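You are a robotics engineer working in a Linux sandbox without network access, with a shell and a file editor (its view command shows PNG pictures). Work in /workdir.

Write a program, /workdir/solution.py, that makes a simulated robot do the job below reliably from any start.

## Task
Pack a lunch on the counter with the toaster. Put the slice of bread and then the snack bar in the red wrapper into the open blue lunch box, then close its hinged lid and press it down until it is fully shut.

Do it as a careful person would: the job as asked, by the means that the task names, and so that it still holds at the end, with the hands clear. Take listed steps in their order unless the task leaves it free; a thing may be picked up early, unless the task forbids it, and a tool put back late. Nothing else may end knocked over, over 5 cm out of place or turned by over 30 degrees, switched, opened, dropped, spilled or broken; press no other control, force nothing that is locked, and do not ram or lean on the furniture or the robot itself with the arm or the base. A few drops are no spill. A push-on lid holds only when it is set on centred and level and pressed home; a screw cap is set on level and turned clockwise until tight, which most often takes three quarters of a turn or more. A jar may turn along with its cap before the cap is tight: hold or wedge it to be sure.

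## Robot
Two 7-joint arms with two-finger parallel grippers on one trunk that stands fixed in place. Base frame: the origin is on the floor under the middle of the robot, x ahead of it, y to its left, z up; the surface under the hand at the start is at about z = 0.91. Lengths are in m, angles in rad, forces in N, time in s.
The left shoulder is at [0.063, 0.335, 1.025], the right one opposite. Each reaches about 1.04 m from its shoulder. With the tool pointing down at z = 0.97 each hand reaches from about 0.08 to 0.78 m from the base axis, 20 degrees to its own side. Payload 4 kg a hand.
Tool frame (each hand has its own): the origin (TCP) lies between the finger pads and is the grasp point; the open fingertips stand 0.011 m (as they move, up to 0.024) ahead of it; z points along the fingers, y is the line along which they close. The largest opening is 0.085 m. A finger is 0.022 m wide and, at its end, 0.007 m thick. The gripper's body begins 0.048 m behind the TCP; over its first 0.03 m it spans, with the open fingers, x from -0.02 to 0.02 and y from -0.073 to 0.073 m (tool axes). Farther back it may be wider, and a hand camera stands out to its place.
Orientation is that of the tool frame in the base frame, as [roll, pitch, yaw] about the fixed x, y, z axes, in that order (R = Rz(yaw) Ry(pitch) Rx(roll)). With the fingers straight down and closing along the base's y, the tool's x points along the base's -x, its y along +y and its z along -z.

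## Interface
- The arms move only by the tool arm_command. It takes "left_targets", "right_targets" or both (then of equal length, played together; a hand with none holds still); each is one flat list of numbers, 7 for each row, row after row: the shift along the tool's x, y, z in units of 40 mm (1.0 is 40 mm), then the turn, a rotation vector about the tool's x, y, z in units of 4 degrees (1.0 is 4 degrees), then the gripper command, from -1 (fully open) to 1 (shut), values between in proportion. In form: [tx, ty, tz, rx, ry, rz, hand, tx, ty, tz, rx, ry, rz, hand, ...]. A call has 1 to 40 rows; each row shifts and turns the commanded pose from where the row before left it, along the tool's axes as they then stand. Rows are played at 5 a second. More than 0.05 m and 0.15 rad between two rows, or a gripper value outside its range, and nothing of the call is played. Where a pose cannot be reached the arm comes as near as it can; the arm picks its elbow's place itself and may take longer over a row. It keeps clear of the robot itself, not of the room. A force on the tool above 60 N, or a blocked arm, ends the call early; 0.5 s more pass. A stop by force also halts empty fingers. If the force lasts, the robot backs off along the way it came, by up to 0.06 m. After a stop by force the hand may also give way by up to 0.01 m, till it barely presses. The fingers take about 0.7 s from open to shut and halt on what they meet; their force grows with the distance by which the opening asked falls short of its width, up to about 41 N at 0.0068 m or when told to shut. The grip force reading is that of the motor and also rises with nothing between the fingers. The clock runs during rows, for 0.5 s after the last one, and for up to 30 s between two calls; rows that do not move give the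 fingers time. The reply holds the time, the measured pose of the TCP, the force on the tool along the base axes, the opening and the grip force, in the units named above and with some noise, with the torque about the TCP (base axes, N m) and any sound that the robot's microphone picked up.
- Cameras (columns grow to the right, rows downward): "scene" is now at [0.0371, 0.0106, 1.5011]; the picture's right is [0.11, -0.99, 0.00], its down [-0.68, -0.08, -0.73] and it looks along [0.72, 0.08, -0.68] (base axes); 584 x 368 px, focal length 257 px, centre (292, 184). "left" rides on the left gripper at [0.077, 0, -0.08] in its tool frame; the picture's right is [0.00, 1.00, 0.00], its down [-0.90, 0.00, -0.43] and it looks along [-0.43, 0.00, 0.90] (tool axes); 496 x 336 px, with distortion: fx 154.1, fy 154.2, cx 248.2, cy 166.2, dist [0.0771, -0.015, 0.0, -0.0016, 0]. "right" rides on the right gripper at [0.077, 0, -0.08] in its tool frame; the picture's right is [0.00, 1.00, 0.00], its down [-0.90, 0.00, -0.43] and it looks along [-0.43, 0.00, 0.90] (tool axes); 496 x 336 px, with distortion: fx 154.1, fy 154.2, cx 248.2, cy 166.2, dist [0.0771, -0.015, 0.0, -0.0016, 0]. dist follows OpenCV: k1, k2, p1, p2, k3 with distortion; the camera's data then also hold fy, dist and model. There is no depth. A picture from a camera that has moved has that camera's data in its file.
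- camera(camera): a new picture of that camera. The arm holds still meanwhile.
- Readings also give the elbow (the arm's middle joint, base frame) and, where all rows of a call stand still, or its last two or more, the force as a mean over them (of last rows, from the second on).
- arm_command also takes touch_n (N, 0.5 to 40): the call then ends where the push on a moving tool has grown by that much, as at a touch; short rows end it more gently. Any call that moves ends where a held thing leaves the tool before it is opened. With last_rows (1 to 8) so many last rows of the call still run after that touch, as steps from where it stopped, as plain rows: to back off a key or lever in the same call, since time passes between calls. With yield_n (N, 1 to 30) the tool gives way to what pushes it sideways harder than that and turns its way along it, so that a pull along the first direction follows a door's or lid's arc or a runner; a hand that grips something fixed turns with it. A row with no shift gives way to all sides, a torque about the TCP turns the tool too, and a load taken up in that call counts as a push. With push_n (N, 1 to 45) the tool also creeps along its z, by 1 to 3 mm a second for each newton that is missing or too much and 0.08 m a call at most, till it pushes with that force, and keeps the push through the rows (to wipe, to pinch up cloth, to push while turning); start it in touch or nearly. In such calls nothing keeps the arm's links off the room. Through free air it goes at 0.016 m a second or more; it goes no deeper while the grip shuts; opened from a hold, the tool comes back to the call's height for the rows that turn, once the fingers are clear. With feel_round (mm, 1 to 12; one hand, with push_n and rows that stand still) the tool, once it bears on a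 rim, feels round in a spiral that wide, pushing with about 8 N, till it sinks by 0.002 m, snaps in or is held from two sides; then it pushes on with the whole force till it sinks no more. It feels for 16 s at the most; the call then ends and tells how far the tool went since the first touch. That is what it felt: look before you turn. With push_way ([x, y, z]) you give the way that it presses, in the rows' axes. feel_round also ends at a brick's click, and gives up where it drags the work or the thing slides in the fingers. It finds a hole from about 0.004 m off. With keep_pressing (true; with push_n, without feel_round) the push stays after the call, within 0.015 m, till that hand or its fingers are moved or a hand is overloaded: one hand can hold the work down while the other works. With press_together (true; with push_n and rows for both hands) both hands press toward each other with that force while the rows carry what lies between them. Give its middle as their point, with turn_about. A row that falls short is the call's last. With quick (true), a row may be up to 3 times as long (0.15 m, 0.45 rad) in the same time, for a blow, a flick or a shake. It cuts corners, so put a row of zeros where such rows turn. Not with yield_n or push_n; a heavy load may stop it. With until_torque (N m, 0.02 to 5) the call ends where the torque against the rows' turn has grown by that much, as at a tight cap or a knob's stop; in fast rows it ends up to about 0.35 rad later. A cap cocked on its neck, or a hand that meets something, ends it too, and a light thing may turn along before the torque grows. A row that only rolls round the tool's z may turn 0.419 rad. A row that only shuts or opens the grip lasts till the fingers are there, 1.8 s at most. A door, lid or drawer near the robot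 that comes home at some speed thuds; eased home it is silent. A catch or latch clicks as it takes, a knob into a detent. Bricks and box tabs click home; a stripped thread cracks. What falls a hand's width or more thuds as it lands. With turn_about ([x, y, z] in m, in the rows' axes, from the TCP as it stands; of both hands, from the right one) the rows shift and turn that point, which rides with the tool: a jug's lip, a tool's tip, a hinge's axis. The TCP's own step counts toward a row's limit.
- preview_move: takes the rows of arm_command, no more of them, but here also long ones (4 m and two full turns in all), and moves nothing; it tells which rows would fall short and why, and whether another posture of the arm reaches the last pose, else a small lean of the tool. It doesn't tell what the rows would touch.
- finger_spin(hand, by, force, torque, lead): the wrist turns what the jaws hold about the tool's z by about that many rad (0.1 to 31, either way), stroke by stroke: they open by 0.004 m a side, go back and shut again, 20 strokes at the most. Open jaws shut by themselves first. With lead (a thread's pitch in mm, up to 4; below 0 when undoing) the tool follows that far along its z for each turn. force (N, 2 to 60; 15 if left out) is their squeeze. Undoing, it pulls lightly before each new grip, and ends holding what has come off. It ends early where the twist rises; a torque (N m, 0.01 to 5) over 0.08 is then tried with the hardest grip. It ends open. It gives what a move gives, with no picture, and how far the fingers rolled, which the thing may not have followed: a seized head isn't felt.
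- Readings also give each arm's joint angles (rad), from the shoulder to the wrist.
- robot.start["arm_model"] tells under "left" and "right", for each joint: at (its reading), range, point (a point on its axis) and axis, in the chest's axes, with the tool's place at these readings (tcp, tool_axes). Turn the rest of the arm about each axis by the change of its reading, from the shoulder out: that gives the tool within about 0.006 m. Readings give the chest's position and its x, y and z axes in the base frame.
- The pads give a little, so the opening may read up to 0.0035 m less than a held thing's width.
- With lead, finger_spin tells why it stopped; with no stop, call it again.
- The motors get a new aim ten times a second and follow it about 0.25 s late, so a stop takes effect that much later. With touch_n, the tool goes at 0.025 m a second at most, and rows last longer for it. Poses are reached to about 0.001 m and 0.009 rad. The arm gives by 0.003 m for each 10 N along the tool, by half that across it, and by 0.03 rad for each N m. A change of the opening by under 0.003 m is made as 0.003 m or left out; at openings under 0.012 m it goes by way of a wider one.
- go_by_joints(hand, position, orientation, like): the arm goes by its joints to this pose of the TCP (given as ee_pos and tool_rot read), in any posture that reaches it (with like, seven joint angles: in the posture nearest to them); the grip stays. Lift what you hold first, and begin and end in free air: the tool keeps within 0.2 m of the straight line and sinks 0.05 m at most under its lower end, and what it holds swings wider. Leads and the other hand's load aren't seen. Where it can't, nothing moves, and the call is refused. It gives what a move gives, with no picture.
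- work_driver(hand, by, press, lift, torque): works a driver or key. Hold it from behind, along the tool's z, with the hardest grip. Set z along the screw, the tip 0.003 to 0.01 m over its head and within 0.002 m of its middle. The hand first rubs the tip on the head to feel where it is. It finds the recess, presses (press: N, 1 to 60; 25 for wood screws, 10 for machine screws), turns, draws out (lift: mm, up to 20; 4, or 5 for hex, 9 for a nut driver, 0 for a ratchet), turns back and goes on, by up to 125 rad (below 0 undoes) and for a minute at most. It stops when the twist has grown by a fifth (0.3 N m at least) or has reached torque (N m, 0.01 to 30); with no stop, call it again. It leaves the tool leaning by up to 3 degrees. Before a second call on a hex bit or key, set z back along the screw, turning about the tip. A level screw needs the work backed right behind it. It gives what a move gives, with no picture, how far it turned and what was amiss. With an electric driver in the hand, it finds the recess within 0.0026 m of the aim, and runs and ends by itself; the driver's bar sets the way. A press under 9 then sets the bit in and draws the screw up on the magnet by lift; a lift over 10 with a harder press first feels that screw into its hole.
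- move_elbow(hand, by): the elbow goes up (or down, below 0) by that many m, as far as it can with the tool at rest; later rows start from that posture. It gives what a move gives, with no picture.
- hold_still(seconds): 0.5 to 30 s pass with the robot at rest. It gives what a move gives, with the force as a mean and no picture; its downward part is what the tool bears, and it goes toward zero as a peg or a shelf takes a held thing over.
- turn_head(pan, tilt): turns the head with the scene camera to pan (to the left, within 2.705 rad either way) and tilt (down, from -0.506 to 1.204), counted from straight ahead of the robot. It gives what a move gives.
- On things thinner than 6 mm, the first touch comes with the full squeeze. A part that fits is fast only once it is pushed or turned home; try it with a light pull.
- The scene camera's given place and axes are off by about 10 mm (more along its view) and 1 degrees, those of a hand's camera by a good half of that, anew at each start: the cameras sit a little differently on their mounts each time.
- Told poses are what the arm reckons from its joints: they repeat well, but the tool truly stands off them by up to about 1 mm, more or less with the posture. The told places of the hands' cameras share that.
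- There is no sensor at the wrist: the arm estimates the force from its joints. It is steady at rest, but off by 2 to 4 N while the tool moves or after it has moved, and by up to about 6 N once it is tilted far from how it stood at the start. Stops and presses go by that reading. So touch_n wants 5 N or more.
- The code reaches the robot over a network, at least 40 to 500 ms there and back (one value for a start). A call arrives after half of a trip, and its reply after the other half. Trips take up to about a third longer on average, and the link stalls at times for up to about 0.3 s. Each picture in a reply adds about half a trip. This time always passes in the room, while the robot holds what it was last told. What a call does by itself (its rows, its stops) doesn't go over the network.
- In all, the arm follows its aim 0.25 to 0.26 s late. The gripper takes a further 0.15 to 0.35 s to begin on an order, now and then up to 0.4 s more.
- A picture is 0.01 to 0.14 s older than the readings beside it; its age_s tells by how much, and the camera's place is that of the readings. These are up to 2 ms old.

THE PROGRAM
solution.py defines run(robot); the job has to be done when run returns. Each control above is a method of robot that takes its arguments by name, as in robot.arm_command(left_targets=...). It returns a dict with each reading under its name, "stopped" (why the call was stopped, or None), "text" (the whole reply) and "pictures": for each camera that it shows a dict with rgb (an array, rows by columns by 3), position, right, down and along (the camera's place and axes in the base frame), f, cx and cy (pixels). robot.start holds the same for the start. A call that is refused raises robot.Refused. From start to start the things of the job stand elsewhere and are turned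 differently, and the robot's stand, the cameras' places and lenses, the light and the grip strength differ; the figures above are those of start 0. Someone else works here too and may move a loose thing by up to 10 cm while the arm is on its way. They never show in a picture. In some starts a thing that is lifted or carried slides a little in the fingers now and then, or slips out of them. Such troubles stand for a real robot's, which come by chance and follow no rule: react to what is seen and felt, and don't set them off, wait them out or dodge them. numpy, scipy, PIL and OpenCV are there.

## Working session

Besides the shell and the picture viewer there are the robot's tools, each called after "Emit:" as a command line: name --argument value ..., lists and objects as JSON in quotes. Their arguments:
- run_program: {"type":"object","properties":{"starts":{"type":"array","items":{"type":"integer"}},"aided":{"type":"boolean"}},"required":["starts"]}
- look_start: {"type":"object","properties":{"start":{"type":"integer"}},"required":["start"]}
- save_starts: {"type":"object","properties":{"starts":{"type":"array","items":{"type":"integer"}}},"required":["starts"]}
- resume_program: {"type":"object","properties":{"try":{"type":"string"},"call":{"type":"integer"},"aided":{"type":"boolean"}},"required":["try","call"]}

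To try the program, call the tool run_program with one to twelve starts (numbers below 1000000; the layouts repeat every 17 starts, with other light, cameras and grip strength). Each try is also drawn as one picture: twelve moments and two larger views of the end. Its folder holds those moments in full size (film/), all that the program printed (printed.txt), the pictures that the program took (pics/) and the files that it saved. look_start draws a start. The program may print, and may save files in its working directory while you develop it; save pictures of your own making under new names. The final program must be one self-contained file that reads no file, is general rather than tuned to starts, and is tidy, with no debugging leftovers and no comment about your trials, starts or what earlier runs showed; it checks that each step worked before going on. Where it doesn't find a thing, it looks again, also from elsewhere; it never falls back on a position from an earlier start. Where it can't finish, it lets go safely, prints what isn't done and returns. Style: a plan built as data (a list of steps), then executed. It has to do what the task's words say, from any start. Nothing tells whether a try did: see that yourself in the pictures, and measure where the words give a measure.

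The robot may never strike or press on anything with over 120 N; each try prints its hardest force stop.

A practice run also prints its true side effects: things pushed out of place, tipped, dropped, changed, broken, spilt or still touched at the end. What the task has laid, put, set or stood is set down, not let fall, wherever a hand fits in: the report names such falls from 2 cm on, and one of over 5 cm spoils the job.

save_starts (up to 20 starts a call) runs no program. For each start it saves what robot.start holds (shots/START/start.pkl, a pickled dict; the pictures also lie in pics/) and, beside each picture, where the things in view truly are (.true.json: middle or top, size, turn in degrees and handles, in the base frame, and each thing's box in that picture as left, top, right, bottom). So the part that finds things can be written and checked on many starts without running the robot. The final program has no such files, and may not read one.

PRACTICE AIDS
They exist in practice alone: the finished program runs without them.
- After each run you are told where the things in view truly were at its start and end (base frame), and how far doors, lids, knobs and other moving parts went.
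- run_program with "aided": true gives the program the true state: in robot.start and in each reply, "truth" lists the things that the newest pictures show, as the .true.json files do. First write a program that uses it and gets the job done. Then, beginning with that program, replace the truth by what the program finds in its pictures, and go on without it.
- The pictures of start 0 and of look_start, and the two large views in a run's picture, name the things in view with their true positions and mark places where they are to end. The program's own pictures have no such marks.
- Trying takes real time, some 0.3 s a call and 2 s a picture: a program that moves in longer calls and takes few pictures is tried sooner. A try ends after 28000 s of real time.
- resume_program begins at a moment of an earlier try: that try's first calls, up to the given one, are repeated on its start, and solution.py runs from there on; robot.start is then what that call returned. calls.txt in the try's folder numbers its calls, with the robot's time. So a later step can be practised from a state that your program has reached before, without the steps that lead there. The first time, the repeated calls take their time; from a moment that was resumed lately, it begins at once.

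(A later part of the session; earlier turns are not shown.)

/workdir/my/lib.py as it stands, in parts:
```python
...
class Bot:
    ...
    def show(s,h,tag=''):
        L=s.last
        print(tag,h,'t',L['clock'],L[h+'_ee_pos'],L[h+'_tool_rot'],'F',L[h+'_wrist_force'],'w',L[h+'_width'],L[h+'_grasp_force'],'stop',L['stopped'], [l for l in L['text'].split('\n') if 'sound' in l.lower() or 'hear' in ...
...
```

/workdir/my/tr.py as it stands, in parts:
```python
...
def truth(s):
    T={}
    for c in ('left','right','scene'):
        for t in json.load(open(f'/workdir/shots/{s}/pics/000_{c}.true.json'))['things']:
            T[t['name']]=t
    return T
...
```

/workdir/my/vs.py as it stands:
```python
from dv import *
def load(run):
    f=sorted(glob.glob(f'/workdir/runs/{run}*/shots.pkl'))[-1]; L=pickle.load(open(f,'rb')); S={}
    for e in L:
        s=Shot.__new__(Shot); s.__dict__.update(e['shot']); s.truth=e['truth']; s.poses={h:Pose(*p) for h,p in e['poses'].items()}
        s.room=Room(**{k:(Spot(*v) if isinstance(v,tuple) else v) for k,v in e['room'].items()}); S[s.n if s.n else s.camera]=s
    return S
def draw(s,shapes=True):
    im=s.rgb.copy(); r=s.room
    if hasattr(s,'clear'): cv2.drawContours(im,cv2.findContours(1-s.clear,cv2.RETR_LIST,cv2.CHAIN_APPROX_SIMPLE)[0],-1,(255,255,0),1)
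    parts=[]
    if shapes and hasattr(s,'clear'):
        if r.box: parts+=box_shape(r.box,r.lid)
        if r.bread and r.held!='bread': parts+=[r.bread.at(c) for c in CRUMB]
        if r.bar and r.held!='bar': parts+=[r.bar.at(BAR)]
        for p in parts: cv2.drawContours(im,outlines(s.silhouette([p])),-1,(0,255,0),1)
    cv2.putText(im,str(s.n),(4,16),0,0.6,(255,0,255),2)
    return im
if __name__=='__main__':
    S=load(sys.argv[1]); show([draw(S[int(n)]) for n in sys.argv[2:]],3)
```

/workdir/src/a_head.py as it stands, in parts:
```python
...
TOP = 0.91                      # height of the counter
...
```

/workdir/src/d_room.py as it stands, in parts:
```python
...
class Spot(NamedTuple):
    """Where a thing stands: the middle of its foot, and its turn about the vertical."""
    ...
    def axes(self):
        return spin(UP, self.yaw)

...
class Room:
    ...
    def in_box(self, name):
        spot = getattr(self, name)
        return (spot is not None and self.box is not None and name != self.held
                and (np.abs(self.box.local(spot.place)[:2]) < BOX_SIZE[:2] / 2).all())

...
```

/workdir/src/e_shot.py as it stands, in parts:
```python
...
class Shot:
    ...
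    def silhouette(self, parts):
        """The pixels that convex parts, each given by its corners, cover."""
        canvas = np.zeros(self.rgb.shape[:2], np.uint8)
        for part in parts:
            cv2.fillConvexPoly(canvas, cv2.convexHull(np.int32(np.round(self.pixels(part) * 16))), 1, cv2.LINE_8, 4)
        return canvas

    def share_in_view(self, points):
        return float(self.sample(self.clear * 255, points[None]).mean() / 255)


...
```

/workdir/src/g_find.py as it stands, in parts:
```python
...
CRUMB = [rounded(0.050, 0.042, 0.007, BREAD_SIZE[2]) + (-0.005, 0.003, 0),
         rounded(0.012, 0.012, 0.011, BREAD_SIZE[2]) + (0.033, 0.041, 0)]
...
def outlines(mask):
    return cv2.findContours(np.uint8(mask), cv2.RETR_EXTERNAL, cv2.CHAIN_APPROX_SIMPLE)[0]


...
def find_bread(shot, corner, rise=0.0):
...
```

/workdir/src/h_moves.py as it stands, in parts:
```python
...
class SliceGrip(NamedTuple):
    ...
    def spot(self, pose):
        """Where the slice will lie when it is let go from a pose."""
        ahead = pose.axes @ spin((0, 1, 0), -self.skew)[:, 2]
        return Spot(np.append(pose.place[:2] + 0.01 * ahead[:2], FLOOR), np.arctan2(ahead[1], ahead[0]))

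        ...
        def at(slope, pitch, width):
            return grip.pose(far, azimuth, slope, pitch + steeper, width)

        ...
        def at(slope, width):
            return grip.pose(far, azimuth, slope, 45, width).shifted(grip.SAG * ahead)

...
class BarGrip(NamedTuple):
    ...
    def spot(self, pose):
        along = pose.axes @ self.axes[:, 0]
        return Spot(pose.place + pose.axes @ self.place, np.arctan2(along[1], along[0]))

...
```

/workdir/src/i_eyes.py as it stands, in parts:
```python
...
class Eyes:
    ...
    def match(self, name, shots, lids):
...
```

```bash
cd /workdir/my; cat > tv.sh <<'E'
#!/bin/sh
# short view of traces
for f in /workdir/runs/$1/trace.txt; do echo "== $f"; python3 - $f <<'P'
import sys,re
for l in open(sys.argv[1]):
    l=l.rstrip()
    m=re.match(r'\s+see (\w+) \S+( \S+)? o([\d.]+) v([\d.]+) (err\((-?\d+),(-?\d+))?',l)
    if m:
        o,v=float(m[3]),float(m[4])
        if m[5] and o>0.72 and max(abs(int(m[6])),abs(int(m[7])))<7: continue
        if o<0.6 and ',' in l.split(']')[0] and m[1]!='box': continue
    if l.startswith('   truth') and len(sys.argv)<3:
        if l==globals().get('last'): continue
        last=l
    if re.match(r'\s+(flatten|draw|lift) #\d+ slice',l) or 'touch_n' in l or l.startswith('    width'): continue
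    print(l[:190].replace('; the commanded pose is now the measured one',''))
P
done
E
chmod +x tv.sh; ./tv.sh '030_*'
```

```text
== /workdir/runs/030_start10/trace.txt
#0 t0 look over the counter
   truth box[0.637,0.087,0.931]112.0/0 bread[0.457,0.063,0.917]/0.923 bar[0.34,-0.083,0.921]-156.0/0 lid 105.0
#35 t67 slide the bread to the counter's edge
  plan slide the bread to the edge: r c1.2 az-5 p75 [0.441 0.064 1.013]  0s
    see box [48, 49] o0.90 v0.27 err(11,-17,2d)
    see box [55, 56] o0.50 v0.03 err(-0,9,-1d)
   truth box[0.637,0.087,0.931]112.0/0 bread[0.305,0.075,0.916]/0.923 bar[0.34,-0.083,0.921]-156.0/0 lid 105.0
#56 t132 take the bread
  plan take the bread: l c6.0 az4 p45 [0.236 0.068 0.955] [-1.57  0.12 -0.01] 2s
      close #71 slice [-30  -4  -3] [ 55 -21   7] [-44  25  86] [58 19 93] w 0.0096 1.3 g0.0096/1.8 g0.0096/1.8 g0.0096/1.6
      clear #75 slice [-30  -3  -4] [ 55 -19   4] [-54 -18  81] [ 52 -42  93] w 0.0096 1.3 g0.0096/1.0 g0.0096/1.1 g0.0096/1.1 g0.0079/1.6 g0.0079/1.9 g0.0079/1.4
   truth box[0.637,0.087,0.931]112.0/0 bread[0.341,0.069,0.968]/1.023 bar[0.34,-0.083,0.921]-156.0/0 lid 105.0
#82 t184 lay the bread in the box
      carry #85 slice [-30  -4  -4] [ 55 -23  10] [-55 -21  79] [ 49 -51  89] w 0.0079 1.7
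      lower #88 slice [-30  -5  -4] [ 55 -19   7] [-46  18  89] [53 12 99] w 0.0079 1.3
   truth box[0.637,0.087,0.932]112.0/0 bread[0.644,0.064,0.921]/0.927 bar[0.34,-0.083,0.921]-156.0/0 lid 105.0
#102 t223 take the snack bar
  plan take the bar: l c2.9 az24 p90 [ 0.341 -0.084  1.017]  7s
      lift #120 bar off [-0.  0. -0.] 1 g0.0337/17.1 g0.0337/17.0 g0.0337/17.8
   truth box[0.637,0.087,0.932]112.0/0 bread[0.644,0.064,0.921]/0.927 bar[0.341,-0.083,0.956]-156.0/1 lid 105.0
#123 t267 set the snack bar in the box
    see box [124, 125] o0.00 v0.00
      carry #127 bar off [-0.  1.  0.] 1
      lower #130 bar off [-1. -0. -0.] 1
   truth box[0.637,0.087,0.932]112.0/0 bread[0.644,0.064,0.921]/0.927 bar[0.649,0.072,0.937]-68.0/1 lid 105.0
#143 t301 fold the lid down
  plan push the lid over: l c0.4 az23 p45 [0.459 0.013 1.115]  0s
   truth box[0.637,0.087,0.932]112.0/0 bread[0.644,0.065,0.921]/0.927 bar[0.649,0.072,0.937]-68.0/1 lid 2.6
#164 t338 press the lid shut
  plan press the lid: l c1.2 az-90 p66 [0.686 0.145 1.09 ]  1s
  #172 {'push_n': 14} [0.6863 0.1115 1.014 ] [-1.6  1.1 13.9]
  #173 t358 arm_command stop=None ['heard: click']
  #173 {'push_n': 26} [0.6868 0.112  1.0102] [-2.1  1.3 26.1]
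  #174 t360 arm_command stop=stopped in row 5 (left hand): the held thing left the tool []
  #175 back_off l [0.687 0.112 1.01 ] [-0.   -0.    0.07]
   truth box[0.636,0.087,0.931]112.0/0 bread[0.643,0.065,0.921]/0.927 bar[0.647,0.072,0.937]-67.0/1 lid -0.0
#175 t362 take the hands away
== /workdir/runs/030_start12/trace.txt
#0 t0 look over the counter
   truth box[0.651,0.058,0.931]169.0/0 bread[0.421,0.123,0.917]/0.923 bar[0.426,-0.067,0.921]170.0/0 lid 105.0
#34 t67 slide the bread to the counter's edge
  plan slide the bread to the edge: l c0.3 az62 p90 [0.421 0.123 1.013]  0s
   truth box[0.651,0.058,0.931]169.0/0 bread[0.352,0.11,0.916]/0.923 bar[0.426,-0.067,0.921]170.0/0 lid 105.0
#47 t112 take the bread
  plan take the bread: r c3.6 az9 p45 [0.284 0.113 0.955] [-1.57  0.    0.01] 2s
    see bar [60, 61] o0.76 v0.83 err(7,0,-8d)
    see bread [60] o0.52 v1.00 err(-2,-5 yaw92)
  plan take the bread: r c2.7 az8 p45 [0.284 0.113 0.955] [-1.57  0.    0.01] 2s
    see bread [70] o0.53 v1.00 err(-2,-5 yaw91)
      close #74 slice [-62 -22  15] [41 -8 18] [-58  30  94] [32 31 97] w 0.0104 1.6 g0.0104/1.4 g0.0104/1.1 g0.0104/0.9 g0.0052/3.5 g0.0052/3.6 g0.0048/3.2
      clear #82 slice [-61 -29  15] [40 -9 17] [ 37 -25 100] [-56 -30 101] w 0.0048 2.9 g0.0048/3.3 g0.0048/3.3 g0.0048/3.3
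   truth box[0.651,0.058,0.931]169.0/0 bread[0.393,0.118,0.965]/1.02 bar[0.426,-0.067,0.921]170.0/0 lid 105.0
#85 t180 lay the bread in the box
    see bar [86, 87] o0.00 v0.00
    see box [86, 87] o0.94 v0.65 err(-17,1,2d)
      carry #88 slice [-60 -32  13] [42 -5 18] [-64 -25  24] [ 40 -32  97] w 0.0048 3.7
      carry #91 slice [-60 -30  14] [42 -6 17] [-48 -59  92] [ 40 -31  97] w 0.0048 2.9
      lower #94 slice [-63 -19  16] [41 -8 17] [-57  24  96] [ 33  28 101] w 0.0048 2.9
   truth box[0.651,0.058,0.932]169.0/0 bread[0.68,0.053,0.921]/0.927 bar[0.426,-0.067,0.921]170.0/0 lid 105.0
#107 t214 take the snack bar
  plan take the bar: r c1.7 az-8 p60 [ 0.397 -0.064  1.014]  3s
      lift #122 bar off [-2. -0. -1.] 0 g0.0335/19.0 g0.0335/18.8 g0.0335/19.1
   truth box[0.651,0.058,0.932]169.0/0 bread[0.68,0.053,0.921]/0.927 bar[0.425,-0.068,0.954]171.0/0 lid 105.0
#125 t243 set the snack bar in the box
      carry #128 bar off [-1. -0.  0.] 2
      lower #131 bar off [-1. -1. -0.] 2
   truth box[0.651,0.058,0.932]169.0/0 bread[0.68,0.053,0.92]/0.927 bar[0.669,0.062,0.937]170.0/1 lid 105.0
#140 t263 fold the lid down
  plan push the lid over: r c1.0 az4 p45 [ 0.491 -0.09   1.102]  1s
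    see box [145, 146] o0.62 v0.75 err(0,-2,-1d)
   truth box[0.651,0.058,0.932]169.0/0 bread[0.68,0.054,0.92]/0.927 bar[0.669,0.063,0.936]170.0/2 lid 2.6
#159 t296 press the lid shut
  plan press the lid: r c1.4 az0 p55 [0.602 0.109 1.08 ]  1s
  #172 t327 arm_command stop=None ['heard: click']
  #172 {'push_n': 14} [0.648  0.1098 1.011 ] [-0.2  1.6 13.1]
  #173 t329 arm_command stop=stopped in row 4 (right hand): the held thing left the tool []
  #174 back_off r [0.648 0.11  1.011] [ 0.    -0.001  0.07 ]
   truth box[0.652,0.057,0.931]169.0/0 bread[0.681,0.052,0.92]/0.927 bar[0.67,0.062,0.936]170.0/2 lid -0.0
#174 t331 take the hands away
== /workdir/runs/030_start13/trace.txt
#0 t0 look over the counter
   truth box[0.63,-0.019,0.931]130.0/0 bread[0.4,0.082,0.917]/0.923 bar[0.382,-0.079,0.921]120.0/0 lid 105.0
#33 t62 slide the bread to the counter's edge
  plan slide the bread to the edge: r c0.7 az157 p90 [0.403 0.082 1.013]  0s
   truth box[0.63,-0.019,0.931]130.0/0 bread[0.352,0.093,0.916]/0.923 bar[0.382,-0.079,0.921]120.0/0 lid 105.0
#55 t130 take the bread
  plan take the bread: r c2.5 az-1 p45 [0.282 0.095 0.955] [-1.57  0.    0.  ] 3s
    see box [62, 63] o0.93 v1.00 err(2,-7,-2d)
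      close #66 slice [41 -8  1] [-47 -11   5] [-52  26  90] [47 25 95] w 0.0095 1.7 g0.0095/1.4 g0.0095/1.8 g0.0095/1.8
      clear #70 slice [-47  -9   3] [ 44 -10   6] [ 54 -31  87] [-55 -32  88] w 0.0095 1.2 g0.0095/1.5 g0.0095/1.5 g0.0095/1.5
   truth box[0.63,-0.019,0.931]130.0/0 bread[0.388,0.093,0.966]/1.02 bar[0.382,-0.079,0.921]120.0/0 lid 105.0
#73 t163 lay the bread in the box
    see bar [74, 75] o0.00 v0.00
      carry #76 slice [-47  -9   2] [ 44 -10   6] [ 55 -39  83] [-54 -44  83] w 0.0095 1.4
      lower #79 slice [-46 -10   3] [ 43 -11   7] [46 19 96] [-51  16  96] w 0.0095 1.0
   truth box[0.63,-0.019,0.932]130.0/0 bread[0.646,-0.044,0.921]/0.927 bar[0.382,-0.079,0.921]120.0/0 lid 105.0
#95 t204 take the snack bar
  plan take the bar: l c2.0 az-60 p75 [ 0.377 -0.067  1.018]  6s
      lift #110 bar off [-2.  0.  0.] 0 g0.0337/20.5 g0.0337/19.7 g0.0337/20.0
   truth box[0.63,-0.019,0.932]130.0/0 bread[0.646,-0.044,0.921]/0.927 bar[0.382,-0.078,0.955]121.0/0 lid 105.0
#113 t236 set the snack bar in the box
      carry #116 bar off [-2.  0. -0.] 2
      lower #119 bar off [-2.  0. -1.] 3
   truth box[0.63,-0.019,0.932]130.0/0 bread[0.646,-0.044,0.921]/0.927 bar[0.65,-0.029,0.937]132.0/0 lid 105.0
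#130 t258 fold the lid down
  plan push the lid over: l c0.3 az-3 p45 [ 0.484 -0.133  1.115]  0s
   truth box[0.63,-0.019,0.932]130.0/0 bread[0.646,-0.043,0.921]/0.927 bar[0.65,-0.028,0.937]132.0/0 lid 2.6
#151 t293 press the lid shut
  plan press the lid: l c1.2 az-90 p66 [0.671 0.053 1.09 ]  0s
  #159 {'push_n': 14} [0.6716 0.0209 1.0138] [-1.   1.1 13.9]
  #160 t313 arm_command stop=None ['heard: click']
  #160 {'push_n': 26} [0.6722 0.0213 1.0099] [-1.3  1.6 25.7]
  #161 t314 arm_command stop=stopped in row 5 (left hand): the held thing left the tool []
  #162 back_off l [0.672 0.021 1.01 ] [-0.001  0.016  0.068]
   truth box[0.628,-0.017,0.931]131.0/0 bread[0.645,-0.041,0.921]/0.927 bar[0.65,-0.028,0.937]132.0/0 lid -0.0
#162 t316 take the hands away
== /workdir/runs/030_start14/trace.txt
#0 t0 look over the counter
   truth box[0.736,0.11,0.931]-165.0/0 bread[0.504,0.151,0.917]/0.923 bar[0.392,0.042,0.921]86.0/0 lid 105.0
#30 t69 slide the bread to the counter's edge
  plan slide the bread to the edge: l c0.6 az61 p90 [0.506 0.15  1.013]  0s
    see bread [37] o0.69 v0.75 err(-151,46 yaw-150)
    see box [42, 43] o0.00 v0.00
   truth box[0.736,0.11,0.931]-165.0/0 bread[0.5,-0.007,0.917]/0.923 bar[0.392,0.042,0.921]86.0/0 lid 105.0
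#43 t132 slide the bread to the counter's edge
  plan slide the bread to the edge: l c0.2 az65 p90 [ 0.502 -0.008  1.012]  0s
    see box [54, 55] o0.00 v0.00
    see bar [54, 55] o0.87 v1.00 err(3,-7,-0d)
   truth box[0.736,0.11,0.931]-165.0/0 bread[0.4,-0.166,0.916]/0.923 bar[0.392,0.042,0.921]86.0/0 lid 105.0
#55 t174 take the bread
  plan take the bread: l c2.7 az1 p45 [ 0.334 -0.167  0.955] [-1.57  0.    0.  ] 2s
    see bar [62, 63] o0.00 v0.00
  plan take the bread: l c1.7 az-0 p45 [ 0.33  -0.165  0.955] [-1.57  0.    0.  ] 3s
    see box [65, 66] o0.97 v0.00 err(-26,11,12d)
    see bar [65, 66] o0.00 v0.00
      close #69 slice [-52 -10  13] [ 52 -13  19] [46 30 94] [-43  33  96] w 0.0071 3.6 g0.0069/2.8 g0.0069/3.2 g0.0069/2.5
      clear #73 slice [ 52 -14  15] [-54 -13  16] [-47 -33  98] [ 45 -33  98] w 0.0069 2.3 g0.0069/2.6 g0.0069/2.3 g0.0069/2.2
   truth box[0.736,0.11,0.931]-165.0/0 bread[0.435,-0.166,0.966]/1.022 bar[0.392,0.042,0.921]86.0/0 lid 105.0
#76 t222 lay the bread in the box
    see bar [77, 78] o0.00 v0.00
      carry #79 slice [ 52 -13  15] [-53 -13  16] [-46 -42  94] [ 45 -41  95] w 0.0069 2.4
      carry #82 slice [ 53 -13  14] [-54 -13  15] [ 46 -43  93] [-46 -42  95] w 0.0069 2.5
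      lower #85 slice [ 53 -10  16] [-54 -10  18] [46 18 97] [-47  18  98] w 0.0069 2.1
   truth box[0.736,0.11,0.932]-165.0/0 bread[0.763,0.116,0.921]/0.927 bar[0.392,0.042,0.921]86.0/0 lid 105.0
#97 t259 take the snack bar
  plan take the bar: l c1.6 az-94 p75 [0.394 0.056 1.018]  2s
      lift #111 bar off [-2.  0.  1.] 0 g0.0336/17.1 g0.0336/17.7 g0.0336/17.9
   truth box[0.736,0.11,0.932]-165.0/0 bread[0.763,0.116,0.921]/0.927 bar[0.391,0.041,0.955]86.0/0 lid 105.0
#114 t292 set the snack bar in the box
    see box [115, 116] o0.84 v0.50 err(-7,2,-1d)
      carry #117 bar off [-2. -1.  1.] 0
      lower #120 bar off [-2. -1.  0.] 1
   truth box[0.736,0.11,0.932]-165.0/0 bread[0.763,0.116,0.921]/0.927 bar[0.754,0.121,0.937]-165.0/1 lid 105.0
#132 t322 fold the lid down
  plan push the lid over: l c2.0 az15 p25 [ 0.626 -0.072  1.084]  1s
    see box [141, 142] o0.71 v0.59 err(1,1,-1d)
   truth box[0.736,0.11,0.932]-165.0/0 bread[0.763,0.117,0.92]/0.927 bar[0.754,0.122,0.937]-165.0/1 lid 2.6
#154 t366 press the lid shut
  plan press the lid: l c0.9 az-60 p66 [0.705 0.193 1.09 ]  0s
  #162 {'push_n': 14} [0.7217 0.1653 1.0116] [-2.7  1.7 13.2]
  #163 t391 arm_command stop=None ['heard: click']
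  #163 {'push_n': 26} [0.7219 0.1654 1.0097] [-2.6  2.6 25.5]
  #164 t393 arm_command stop=stopped in row 5 (left hand): the held thing left the tool []
  #165 back_off l [0.722 0.165 1.01 ] [-0.   -0.    0.07]
   truth box[0.736,0.109,0.931]-165.0/0 bread[0.764,0.115,0.92]/0.927 bar[0.754,0.12,0.937]-165.0/1 lid -0.0
#165 t395 take the hands away
== /workdir/runs/030_start15/trace.txt
#0 t0 look over the counter
   truth box[0.598,0.065,0.931]-23.0/0 bread[0.366,0.084,0.917]/0.923 bar[0.333,-0.136,0.921]-79.0/0 lid 105.0
#32 t65 slide the bread to the counter's edge
  plan slide the bread to the edge: l c0.3 az78 p90 [0.367 0.084 1.013]  0s
   truth box[0.598,0.065,0.931]-23.0/0 bread[0.297,0.146,0.915]/0.923 bar[0.333,-0.136,0.921]-79.0/0 lid 105.0
#45 t101 take the bread
  plan take the bread: r c2.7 az3 p45 [0.23  0.143 0.955] [1.57 0.   0.  ] 2s
      close #64 slice [-51  11  14] [49 10 14] [ 43 -33  97] [-47 -32  97] w 0.0104 0.9 g0.0104/1.1 g0.0104/0.7 g0.0104/0.8 g0.0052/4.1 g0.0052/3.2 g0.0052/3.4
      clear #72 slice [50 16 16] [-55  16  18] [45 32 99] [-48  30 101] w 0.0049 3.1 g0.0049/3.0 g0.0049/2.7 g0.0049/3.1
   truth box[0.598,0.065,0.931]-23.0/0 bread[0.335,0.15,0.964]/1.019 bar[0.333,-0.136,0.921]-79.0/0 lid 105.0
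#75 t163 lay the bread in the box
      carry #78 slice [50 16 15] [-55  14  17] [45 47 93] [-47  48  94] w 0.0049 3.5
      lower #81 slice [51 14 19] [-55  14  20] [ 43 -23 102] [-44 -25 103] w 0.0049 3.2
   truth box[0.598,0.065,0.932]-23.0/0 bread[0.624,0.057,0.921]/0.927 bar[0.333,-0.136,0.921]-79.0/0 lid 105.0
#93 t193 take the snack bar
  plan take the bar: r c2.0 az-77 p75 [ 0.331 -0.123  1.018]  2s
      lift #109 bar off [-1. -0.  0.] 0 g0.0336/17.6 g0.0336/17.1 g0.0336/17.0
   truth box[0.598,0.065,0.932]-23.0/0 bread[0.624,0.057,0.921]/0.927 bar[0.333,-0.136,0.956]-79.0/0 lid 105.0
#112 t226 set the snack bar in the box
      carry #115 bar off [-1.  0.  1.] 1
      lower #118 bar off [-1.  0.  1.] 0
  #121 back_off r [0.609 0.052 0.969] [-0.037  0.005  0.06 ]
      carry #122 bar off [-1.  1.  0.] 1
      lower #125 bar off [-2.  0.  1.] 0
   truth box[0.598,0.065,0.932]-23.0/0 bread[0.624,0.057,0.92]/0.927 bar[0.615,0.051,0.937]-23.0/1 lid 105.0
#139 t268 fold the lid down
  plan push the lid over: l c0.5 az-67 p45 [0.657 0.241 1.115]  0s
  plan push the lid over: l c0.0 az-67 p45 [0.657 0.241 1.115]  0s
   truth box[0.598,0.065,0.932]-23.0/0 bread[0.624,0.056,0.92]/0.927 bar[0.615,0.051,0.937]-23.0/1 lid 2.6
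#167 t319 press the lid shut
  plan press the lid: l c2.0 az0 p66 [0.536 0.016 1.093]  1s
  #175 {'push_n': 14} [0.5688 0.015  1.0141] [-2.9  2.7 13.9]
  #176 t339 arm_command stop=None ['heard: click']
  #176 {'push_n': 26} [0.5683 0.014  1.0103] [-3.8  2.2 25.6]
  #177 t341 arm_command stop=stopped in row 5 (left hand): the held thing left the tool []
  #178 back_off l [0.568 0.014 1.01 ] [-0.03   0.001  0.064]
   truth box[0.592,0.067,0.931]-24.0/0 bread[0.618,0.058,0.92]/0.927 bar[0.608,0.053,0.937]-24.0/1 lid -0.0
#178 t343 take the hands away
== /workdir/runs/030_start16/trace.txt
#0 t0 look over the counter
   truth box[0.726,0.088,0.931]17.0/0 bread[0.443,0.023,0.917]/0.923 bar[0.43,-0.138,0.921]-29.0/0 lid 105.0
#33 t70 slide the bread to the counter's edge
  plan slide the bread to the edge: l c0.6 az-76 p90 [0.444 0.022 1.013]  0s
    see box [47, 48] o0.85 v0.19 err(6,8,-0d)
   truth box[0.726,0.088,0.931]17.0/0 bread[0.398,0.024,0.916]/0.923 bar[0.43,-0.138,0.921]-29.0/0 lid 105.0
#48 t118 take the bread
  plan take the bread: l c2.2 az-4 p45 [0.332 0.029 0.955] [1.57 0.   0.  ] 2s
      close #56 slice [-52  12  12] [49  9 14] [-49 -31  96] [ 41 -34  97] w 0.01 1.9 g0.0100/1.4 g0.0095/1.4 g0.0095/1.4
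      clear #60 slice [-55  16  15] [50 13 17] [-48  35  98] [44 34 99] w 0.0095 1.5 g0.0095/1.4 g0.0095/1.6 g0.0095/1.0
   truth box[0.726,0.088,0.931]17.0/0 bread[0.435,0.021,0.965]/1.021 bar[0.43,-0.138,0.921]-29.0/0 lid 105.0
#63 t148 lay the bread in the box
      carry #66 slice [-54  17  15] [51 12 16] [-47  48  93] [45 42 95] w 0.0095 1.0
    see box [67, 68] o0.96 v0.88 err(8,1,0d)
      lower #69 slice [-53  10  11] [52  9 18] [-49 -17  97] [ 44 -20  98] w 0.0095 0.9
   truth box[0.726,0.088,0.932]17.0/0 bread[0.75,0.101,0.921]/0.927 bar[0.43,-0.138,0.921]-29.0/0 lid 105.0
#81 t178 take the snack bar
  plan take the bar: l c1.5 az-28 p60 [ 0.404 -0.124  1.014]  1s
  SETBACK the bar was moved
   truth box[0.726,0.088,0.932]17.0/0 bread[0.75,0.101,0.921]/0.927 bar[0.47,-0.21,0.921]-30.0/0 lid 105.0
  #90 back_off l [ 0.422 -0.134  0.963] [-0.028  0.033  0.056]
#90 t197 take the snack bar
  plan take the bar: l c1.2 az-33 p60 [ 0.446 -0.195  1.014]  1s
      lift #101 bar off [-0.  0.  0.] 0 g0.0337/18.2 g0.0337/18.0 g0.0337/17.9
   truth box[0.726,0.088,0.932]17.0/0 bread[0.75,0.101,0.921]/0.927 bar[0.47,-0.209,0.955]-30.0/0 lid 105.0
#104 t220 set the snack bar in the box
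    see box [105, 106] o0.00 v0.00
      carry #107 bar off [ 0.  1. -0.] 0
      lower #110 bar off [-1.  0.  0.] 0
   truth box[0.726,0.088,0.932]17.0/0 bread[0.75,0.101,0.921]/0.927 bar[0.746,0.087,0.937]17.0/0 lid 105.0
#128 t268 fold the lid down
  plan push the lid over: l c0.2 az-28 p45 [0.658 0.263 1.115]  0s
   truth box[0.726,0.088,0.932]17.0/0 bread[0.75,0.101,0.921]/0.927 bar[0.746,0.087,0.937]17.0/0 lid 2.6
#147 t302 press the lid shut
  plan press the lid: l c1.1 az-60 p66 [0.725 0.074 1.09 ]  0s
  #155 t320 arm_command stop=None ['heard: click']
  #155 {'push_n': 14} [0.7414 0.0446 1.0105] [-1.3 -4.6 14.1]
  #156 t322 arm_command stop=stopped in row 4 (left hand): the held thing left the tool []
  #157 back_off l [0.741 0.045 1.01 ] [-0.009  0.012  0.068]
   truth box[0.726,0.09,0.931]17.0/0 bread[0.75,0.104,0.921]/0.927 bar[0.746,0.089,0.937]17.0/0 lid -0.0
#157 t324 take the hands away
    see box [164] o0.96 v1.00 err(8,1,0d) lid-8
```

```bash
cd /workdir/my; sed -n 5,32p ../runs/030_start14/trace.txt | cut -c1-160; sed -n 30,44p ../runs/030_start14/calls.txt | tr '\n' ';'; cat > z9.py <<'E'
from vs import *
A=load('030_start14'); B=load('030_start12'); C=load('027_start8')
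print([k for k in A if isinstance(k,int) and 30<k<56])
ks=[k for k in A if isinstance(k,int) and 30<k<44 and A[k].camera!='scene']
show([draw(A[k]) for k in ks]+[draw(B[60]),draw(C[64]),draw(C[78],False)],3)
E
python3 z9.py
```

```text
   truth box[0.736,0.11,0.931]-165.0/0 bread[0.504,0.151,0.917]/0.923 bar[0.392,0.042,0.921]86.0/0 lid 105.0
#30 t69 slide the bread to the counter's edge
  plan slide the bread to the edge: l c0.6 az61 p90 [0.506 0.15  1.013]  0s
    see box [34, 35] o0.96 v0.57 err(0,-2,-1d) 
    see bar [34, 35] o0.83 v1.00 err(1,1,1d) 
    see bread [34] o0.95 v0.55 err(1,-0 yaw-118) 
    see bread [37] o0.69 v0.75 err(-151,46 yaw-150) 
  #38 {'touch_n': 8} [0.5056 0.1505 0.943 ] [-0.6  1.  -0.6]
    see box [42, 43] o0.00 v0.00  
    see bar [42, 43] o0.91 v1.00 err(1,-3,2d) 
    see bread [42] o0.98 v0.75 err(2,-1 yaw-115) 
   truth box[0.736,0.11,0.931]-165.0/0 bread[0.5,-0.007,0.917]/0.923 bar[0.392,0.042,0.921]86.0/0 lid 105.0
#43 t132 slide the bread to the counter's edge
  plan slide the bread to the edge: l c0.2 az65 p90 [ 0.502 -0.008  1.012]  0s
    see box [46, 47] o0.95 v0.25 err(1,-2,-1d) 
    see bar [46, 47] o0.91 v1.00 err(4,-1,5d) 
    see bread [46] o0.95 v0.52 err(1,-1 yaw-114) 
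    see bread [49] o0.96 v0.50 err(-1,0 yaw-115) 
  #50 {'touch_n': 8} [ 0.501  -0.0079  0.943 ] [-0.5 -0.2 -1.2]
    see box [54, 55] o0.00 v0.00  
    see bar [54, 55] o0.87 v1.00 err(3,-7,-0d) 
    see bread [54] o0.95 v0.62 err(0,0 yaw-179) 
   truth box[0.736,0.11,0.931]-165.0/0 bread[0.4,-0.166,0.916]/0.923 bar[0.392,0.042,0.921]86.0/0 lid 105.0
#55 t174 take the bread
  plan take the bread: l c2.7 az1 p45 [ 0.334 -0.167  0.955] [-1.57  0.    0.  ] 2s
    see box [62, 63] o0.90 v0.12 err(3,1,0d) 
    see bar [62, 63] o0.00 v0.00  
    see bread [62] o0.76 v0.91 err(-4,1 yaw180) 
30 69.5 s camera;31 102.2 s go_by_joints;32 104.8 s go_by_joints;33 106.6 s arm_command;34 107.1 s camera;35 107.8 s camera;36 110.2 s arm_command;37 110.6 s camera;38 112.6 s arm_command;39 121.7 s arm_command;40 130.2 s arm_command;41 132.3 s arm_command;42 132.8 s camera;43 133.4 s camera;44 152.1 s go_by_joints;[34, 35, 37, 42, 43, 46, 47, 49, 54, 55]
```

View /workdir/my/z.png

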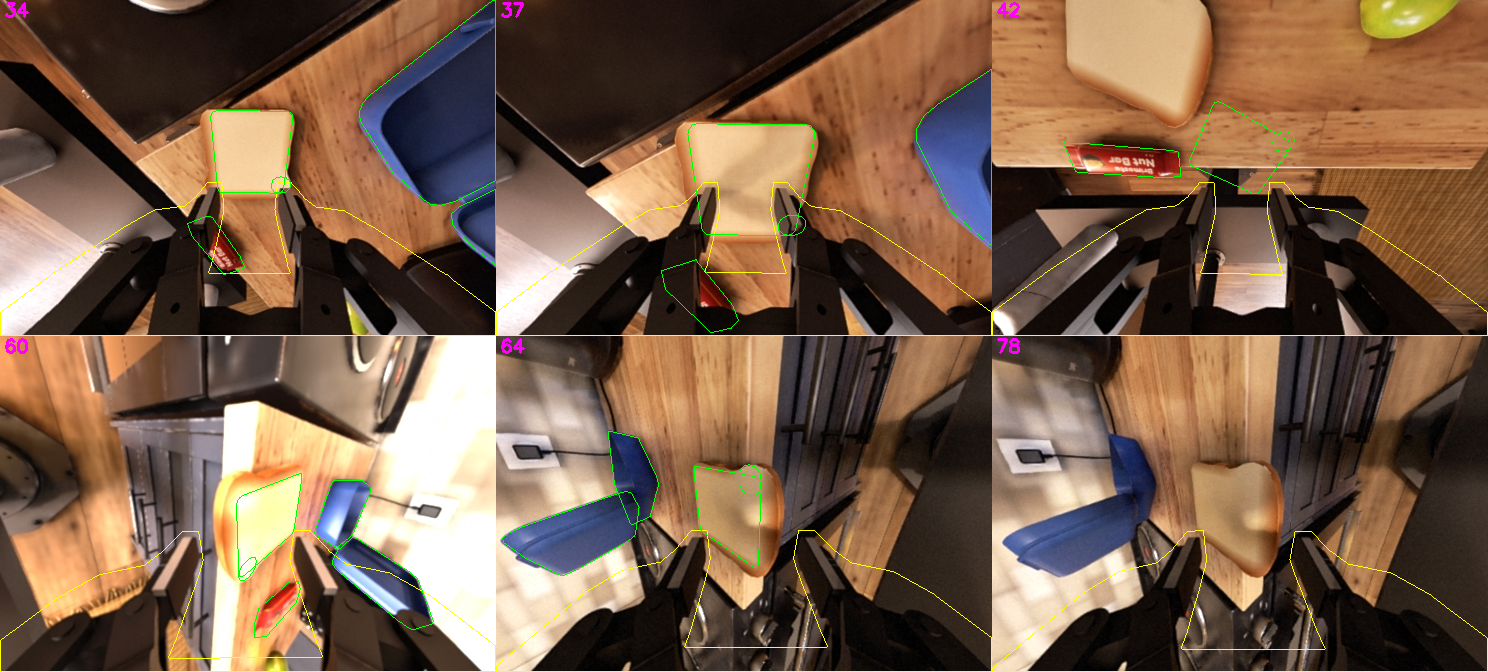

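```bash
cd /workdir/my; ls -la ../runs/*/shots.pkl | awk '{print $5,$9}' | tr '\n' ' '; cat > eb.py <<'E'
from vs import *
def cases(pat='0[23]*'):
    for f in sorted(glob.glob(f'/workdir/runs/{pat}/shots.pkl')):
        run=f.split('/')[-2]
        try: S=load(run)
        except Exception as e: continue
        for n,s in S.items():
            if not isinstance(n,int) or not hasattr(s,'clear') or s.room.corner is None or s.room.held=='bread': continue
            t=s.truth.get('slice of bread')
            if not t or t['centre'][2]>0.93 or s.room.lid<1: continue
            if s.room.in_box('bar'): continue
            c=np.array(t['corners']); e=c[0]-c[1]
            s.rise=0.003*(t['centre'][2]>0.919)
            s.true=Spot(np.array([*t['centre'][:2],TOP+s.rise]),np.arctan2(e[1],e[0])); s.run=run
            s.vis=s.share_in_view(s.true.at(CRUMB[0])) if (s.true.place-s.place)@s.axes[:,2]>0.03 else 0
            yield s
if __name__=='__main__':
    C=Counter(); bad=[]
    for s in cases(*sys.argv[1:]):
        m=find_bread(s,s.room.corner,s.rise)
        e=np.linalg.norm((m.spot.place-s.true.place)[:2]) if m.spot else 9
        ok=m.overlap>=0.72 and m.in_view>=0.45
        k=('scene' if s.camera=='scene' else 'hand','vis' if s.vis>=0.5 else 'hid','box' if s.rise else '', 'none' if not ok else 'good' if e<0.007 else 'off' if e<0.02 else 'FALSE'); C[k]+=1
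        if k[-1] in('FALSE','off') or k==('hand','vis',k[2],'none'): print(s.run,s.n,k,f'o{m.overlap:.2f} v{m.in_view:.2f} e{e*1000:.0f}')
    for k in sorted(C): print(k,C[k])
E
time OMP_NUM_THREADS=1 python3 eb.py
```

```text
30633551 ../runs/019_start0/shots.pkl 35459275 ../runs/020_start1/shots.pkl 38688618 ../runs/020_start2/shots.pkl 28845089 ../runs/020_start3/shots.pkl 29028887 ../runs/020_start4/shots.pkl 36146698 ../runs/020_start5/shots.pkl 1754597 ../runs/021_start10/shots.pkl 1754209 ../runs/021_start11/shots.pkl 1754597 ../runs/021_start3/shots.pkl 1754209 ../runs/021_start7/shots.pkl 1754597 ../runs/021_start8/shots.pkl 1754209 ../runs/021_start9/shots.pkl 34755278 ../runs/022_start3/shots.pkl 5123512 ../runs/027_start10/shots.pkl 36369246 ../runs/027_start11/shots.pkl 31557974 ../runs/027_start3/shots.pkl 37982932 ../runs/027_start7/shots.pkl 34764746 ../runs/027_start8/shots.pkl 31564064 ../runs/027_start9/shots.pkl 689955 ../runs/028_start8/shots.pkl 690162 ../runs/029_start8/shots.pkl 31555432 ../runs/030_start10/shots.pkl 36390519 ../runs/030_start12/shots.pkl 31558384 ../runs/030_start13/shots.pkl 38682585 ../runs/030_start14/shots.pkl 36392414 ../runs/030_start15/shots.pkl 33860777 ../runs/030_start16/shots.pkl 020_start1 51 ('hand', 'vis', '', 'none') o0.00 v0.00 e9000
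020_start1 61 ('hand', 'vis', '', 'none') o0.00 v0.00 e9000
020_start1 77 ('scene', 'vis', 'box', 'off') o0.86 v0.50 e14
020_start1 83 ('hand', 'vis', 'box', 'none') o0.62 v0.69 e225
020_start1 93 ('hand', 'vis', 'box', 'none') o0.00 v0.00 e9000
020_start2 60 ('scene', 'vis', '', 'FALSE') o0.73 v0.53 e26
020_start4 34 ('hand', 'vis', '', 'none') o0.60 v0.56 e8
020_start5 47 ('scene', 'vis', '', 'FALSE') o0.85 v0.50 e415
020_start5 56 ('scene', 'vis', '', 'FALSE') o0.82 v0.50 e407
020_start5 93 ('hand', 'vis', 'box', 'none') o0.00 v0.00 e9000
020_start5 95 ('hand', 'vis', 'box', 'none') o0.00 v0.00 e9000
020_start5 97 ('hand', 'vis', 'box', 'none') o0.00 v0.00 e9000
020_start5 109 ('hand', 'vis', 'box', 'none') o0.00 v0.00 e9000
020_start5 112 ('hand', 'vis', 'box', 'none') o0.00 v0.00 e9000
020_start5 114 ('hand', 'vis', 'box', 'none') o0.00 v0.00 e9000
020_start5 116 ('hand', 'vis', 'box', 'none') o0.47 v1.00 e476
020_start5 126 ('hand', 'vis', 'box', 'none') o0.53 v1.00 e4
020_start5 128 ('hand', 'vis', 'box', 'none') o0.00 v0.00 e9000
020_start5 131 ('hand', 'vis', 'box', 'none') o0.00 v0.00 e9000
020_start5 133 ('hand', 'vis', 'box', 'none') o0.00 v0.00 e9000
020_start5 144 ('hand', 'vis', 'box', 'none') o0.00 v0.00 e9000
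020_start5 147 ('hand', 'vis', 'box', 'none') o0.00 v0.00 e9000
020_start5 149 ('hand', 'vis', 'box', 'none') o0.00 v0.00 e9000
020_start5 151 ('hand', 'vis', 'box', 'none') o0.00 v0.00 e9000
022_start3 71 ('hand', 'vis', '', 'none') o0.00 v0.00 e9000
022_start3 79 ('hand', 'vis', '', 'none') o0.00 v0.00 e9000
022_start3 83 ('hand', 'vis', '', 'none') o0.46 v0.84 e406
022_start3 88 ('hand', 'vis', '', 'none') o0.00 v0.00 e9000
022_start3 102 ('hand', 'vis', '', 'none') o0.66 v0.67 e213
022_start3 105 ('hand', 'vis', '', 'none') o0.00 v0.00 e9000
022_start3 116 ('hand', 'vis', '', 'none') o0.00 v0.00 e9000
022_start3 129 ('hand', 'vis', '', 'none') o0.63 v0.75 e221
022_start3 132 ('hand', 'vis', '', 'none') o0.00 v0.00 e9000
022_start3 139 ('hand', 'vis', '', 'none') o0.00 v0.00 e9000
022_start3 141 ('hand', 'vis', '', 'none') o0.56 v1.00 e229
022_start3 151 ('hand', 'vis', '', 'none') o0.62 v0.75 e226
022_start3 154 ('hand', 'vis', '', 'none') o0.00 v0.00 e9000
022_start3 159 ('hand', 'vis', '', 'none') o0.00 v0.00 e9000
022_start3 161 ('hand', 'vis', '', 'none') o0.63 v1.00 e235
022_start3 170 ('hand', 'vis', '', 'none') o0.66 v0.75 e228
022_start3 173 ('hand', 'vis', '', 'none') o0.00 v0.00 e9000
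022_start3 179 ('hand', 'vis', '', 'none') o0.00 v0.00 e9000
022_start3 182 ('hand', 'vis', '', 'none') o0.61 v1.00 e230
027_start11 80 ('scene', 'vis', 'box', 'off') o0.92 v0.75 e10
027_start11 88 ('hand', 'hid', 'box', 'FALSE') o0.73 v1.00 e548
027_start11 109 ('hand', 'hid', 'box', 'FALSE') o0.73 v1.00 e548
027_start11 121 ('hand', 'vis', 'box', 'none') o0.00 v0.00 e9000
027_start11 124 ('hand', 'vis', 'box', 'none') o0.00 v0.00 e9000
027_start7 59 ('hand', 'vis', '', 'none') o0.71 v1.00 e9
027_start7 70 ('hand', 'vis', '', 'none') o0.71 v1.00 e9
027_start7 109 ('hand', 'vis', 'box', 'none') o0.00 v0.00 e9000
027_start7 112 ('hand', 'vis', 'box', 'none') o0.00 v0.00 e9000
027_start8 64 ('hand', 'vis', '', 'none') o0.66 v0.75 e87
027_start8 72 ('scene', 'vis', '', 'off') o0.90 v0.50 e8
027_start8 78 ('hand', 'vis', '', 'none') o0.67 v0.75 e83
027_start8 103 ('scene', 'vis', 'box', 'off') o0.83 v1.00 e12
027_start8 121 ('scene', 'vis', 'box', 'off') o0.83 v1.00 e13
027_start8 123 ('hand', 'vis', 'box', 'none') o0.00 v0.00 e9000
027_start9 99 ('hand', 'vis', 'box', 'none') o0.71 v1.00 e257
027_start9 102 ('hand', 'vis', 'box', 'FALSE') o0.87 v0.69 e236
030_start12 60 ('hand', 'vis', '', 'none') o0.52 v1.00 e5
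030_start12 70 ('hand', 'vis', '', 'none') o0.53 v1.00 e5
030_start12 113 ('hand', 'vis', 'box', 'none') o0.70 v0.61 e332
030_start13 55 ('scene', 'vis', '', 'off') o0.84 v0.50 e19
030_start13 101 ('hand', 'vis', 'box', 'none') o0.91 v0.31 e267
030_start14 37 ('hand', 'vis', '', 'none') o0.69 v0.75 e158
030_start14 121 ('hand', 'vis', 'box', 'none') o0.00 v0.00 e9000
030_start15 93 ('scene', 'vis', 'box', 'FALSE') o0.73 v0.71 e473
030_start15 116 ('hand', 'vis', 'box', 'none') o0.00 v0.00 e9000
030_start15 123 ('hand', 'vis', 'box', 'none') o0.00 v0.00 e9000
030_start16 86 ('hand', 'vis', 'box', 'FALSE') o0.91 v1.00 e23
030_start16 89 ('hand', 'vis', 'box', 'none') o0.39 v0.50 e440
030_start16 108 ('hand', 'vis', 'box', 'none') o0.00 v0.00 e9000
030_start16 111 ('hand', 'vis', 'box', 'none') o0.00 v0.00 e9000
('hand', 'hid', '', 'none') 5
('hand', 'hid', 'box', 'FALSE') 2
('hand', 'hid', 'box', 'none') 55
('hand', 'vis', '', 'good') 86
('hand', 'vis', '', 'none') 29
('hand', 'vis', 'box', 'FALSE') 2
('hand', 'vis', 'box', 'good') 18
('hand', 'vis', 'box', 'none') 31
('scene', 'hid', '', 'none') 30
('scene', 'hid', 'box', 'none') 26
('scene', 'vis', '', 'FALSE') 3
('scene', 'vis', '', 'good') 33
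('scene', 'vis', '', 'none') 14
('scene', 'vis', '', 'off') 2
('scene', 'vis', 'box', 'FALSE') 1
('scene', 'vis', 'box', 'good') 17
('scene', 'vis', 'box', 'none') 30
('scene', 'vis', 'box', 'off') 4
real	0m40.056s
user	0m38.783s
sys	0m1.332s
```

```bash
cd /workdir/my; cat > z9.py <<'E'
from vs import *
ims=[]
for run,n in [('020_start5',47),('027_start11',88),('027_start9',102),('030_start15',93),('030_start16',86),('020_start1',51),('020_start4',34),('027_start7',59),('020_start5',126)]:
    s=load(run)[n]; im=draw(s,False); m=find_bread(s,s.room.corner)
    if m.spot:
        for p in CRUMB: cv2.drawContours(im,outlines(s.silhouette([m.spot.at(p)])),-1,(0,255,0),1)
    ims.append(im[:336,:496])
show(ims,3)
E
python3 z9.py
```

```text
(no output)
```

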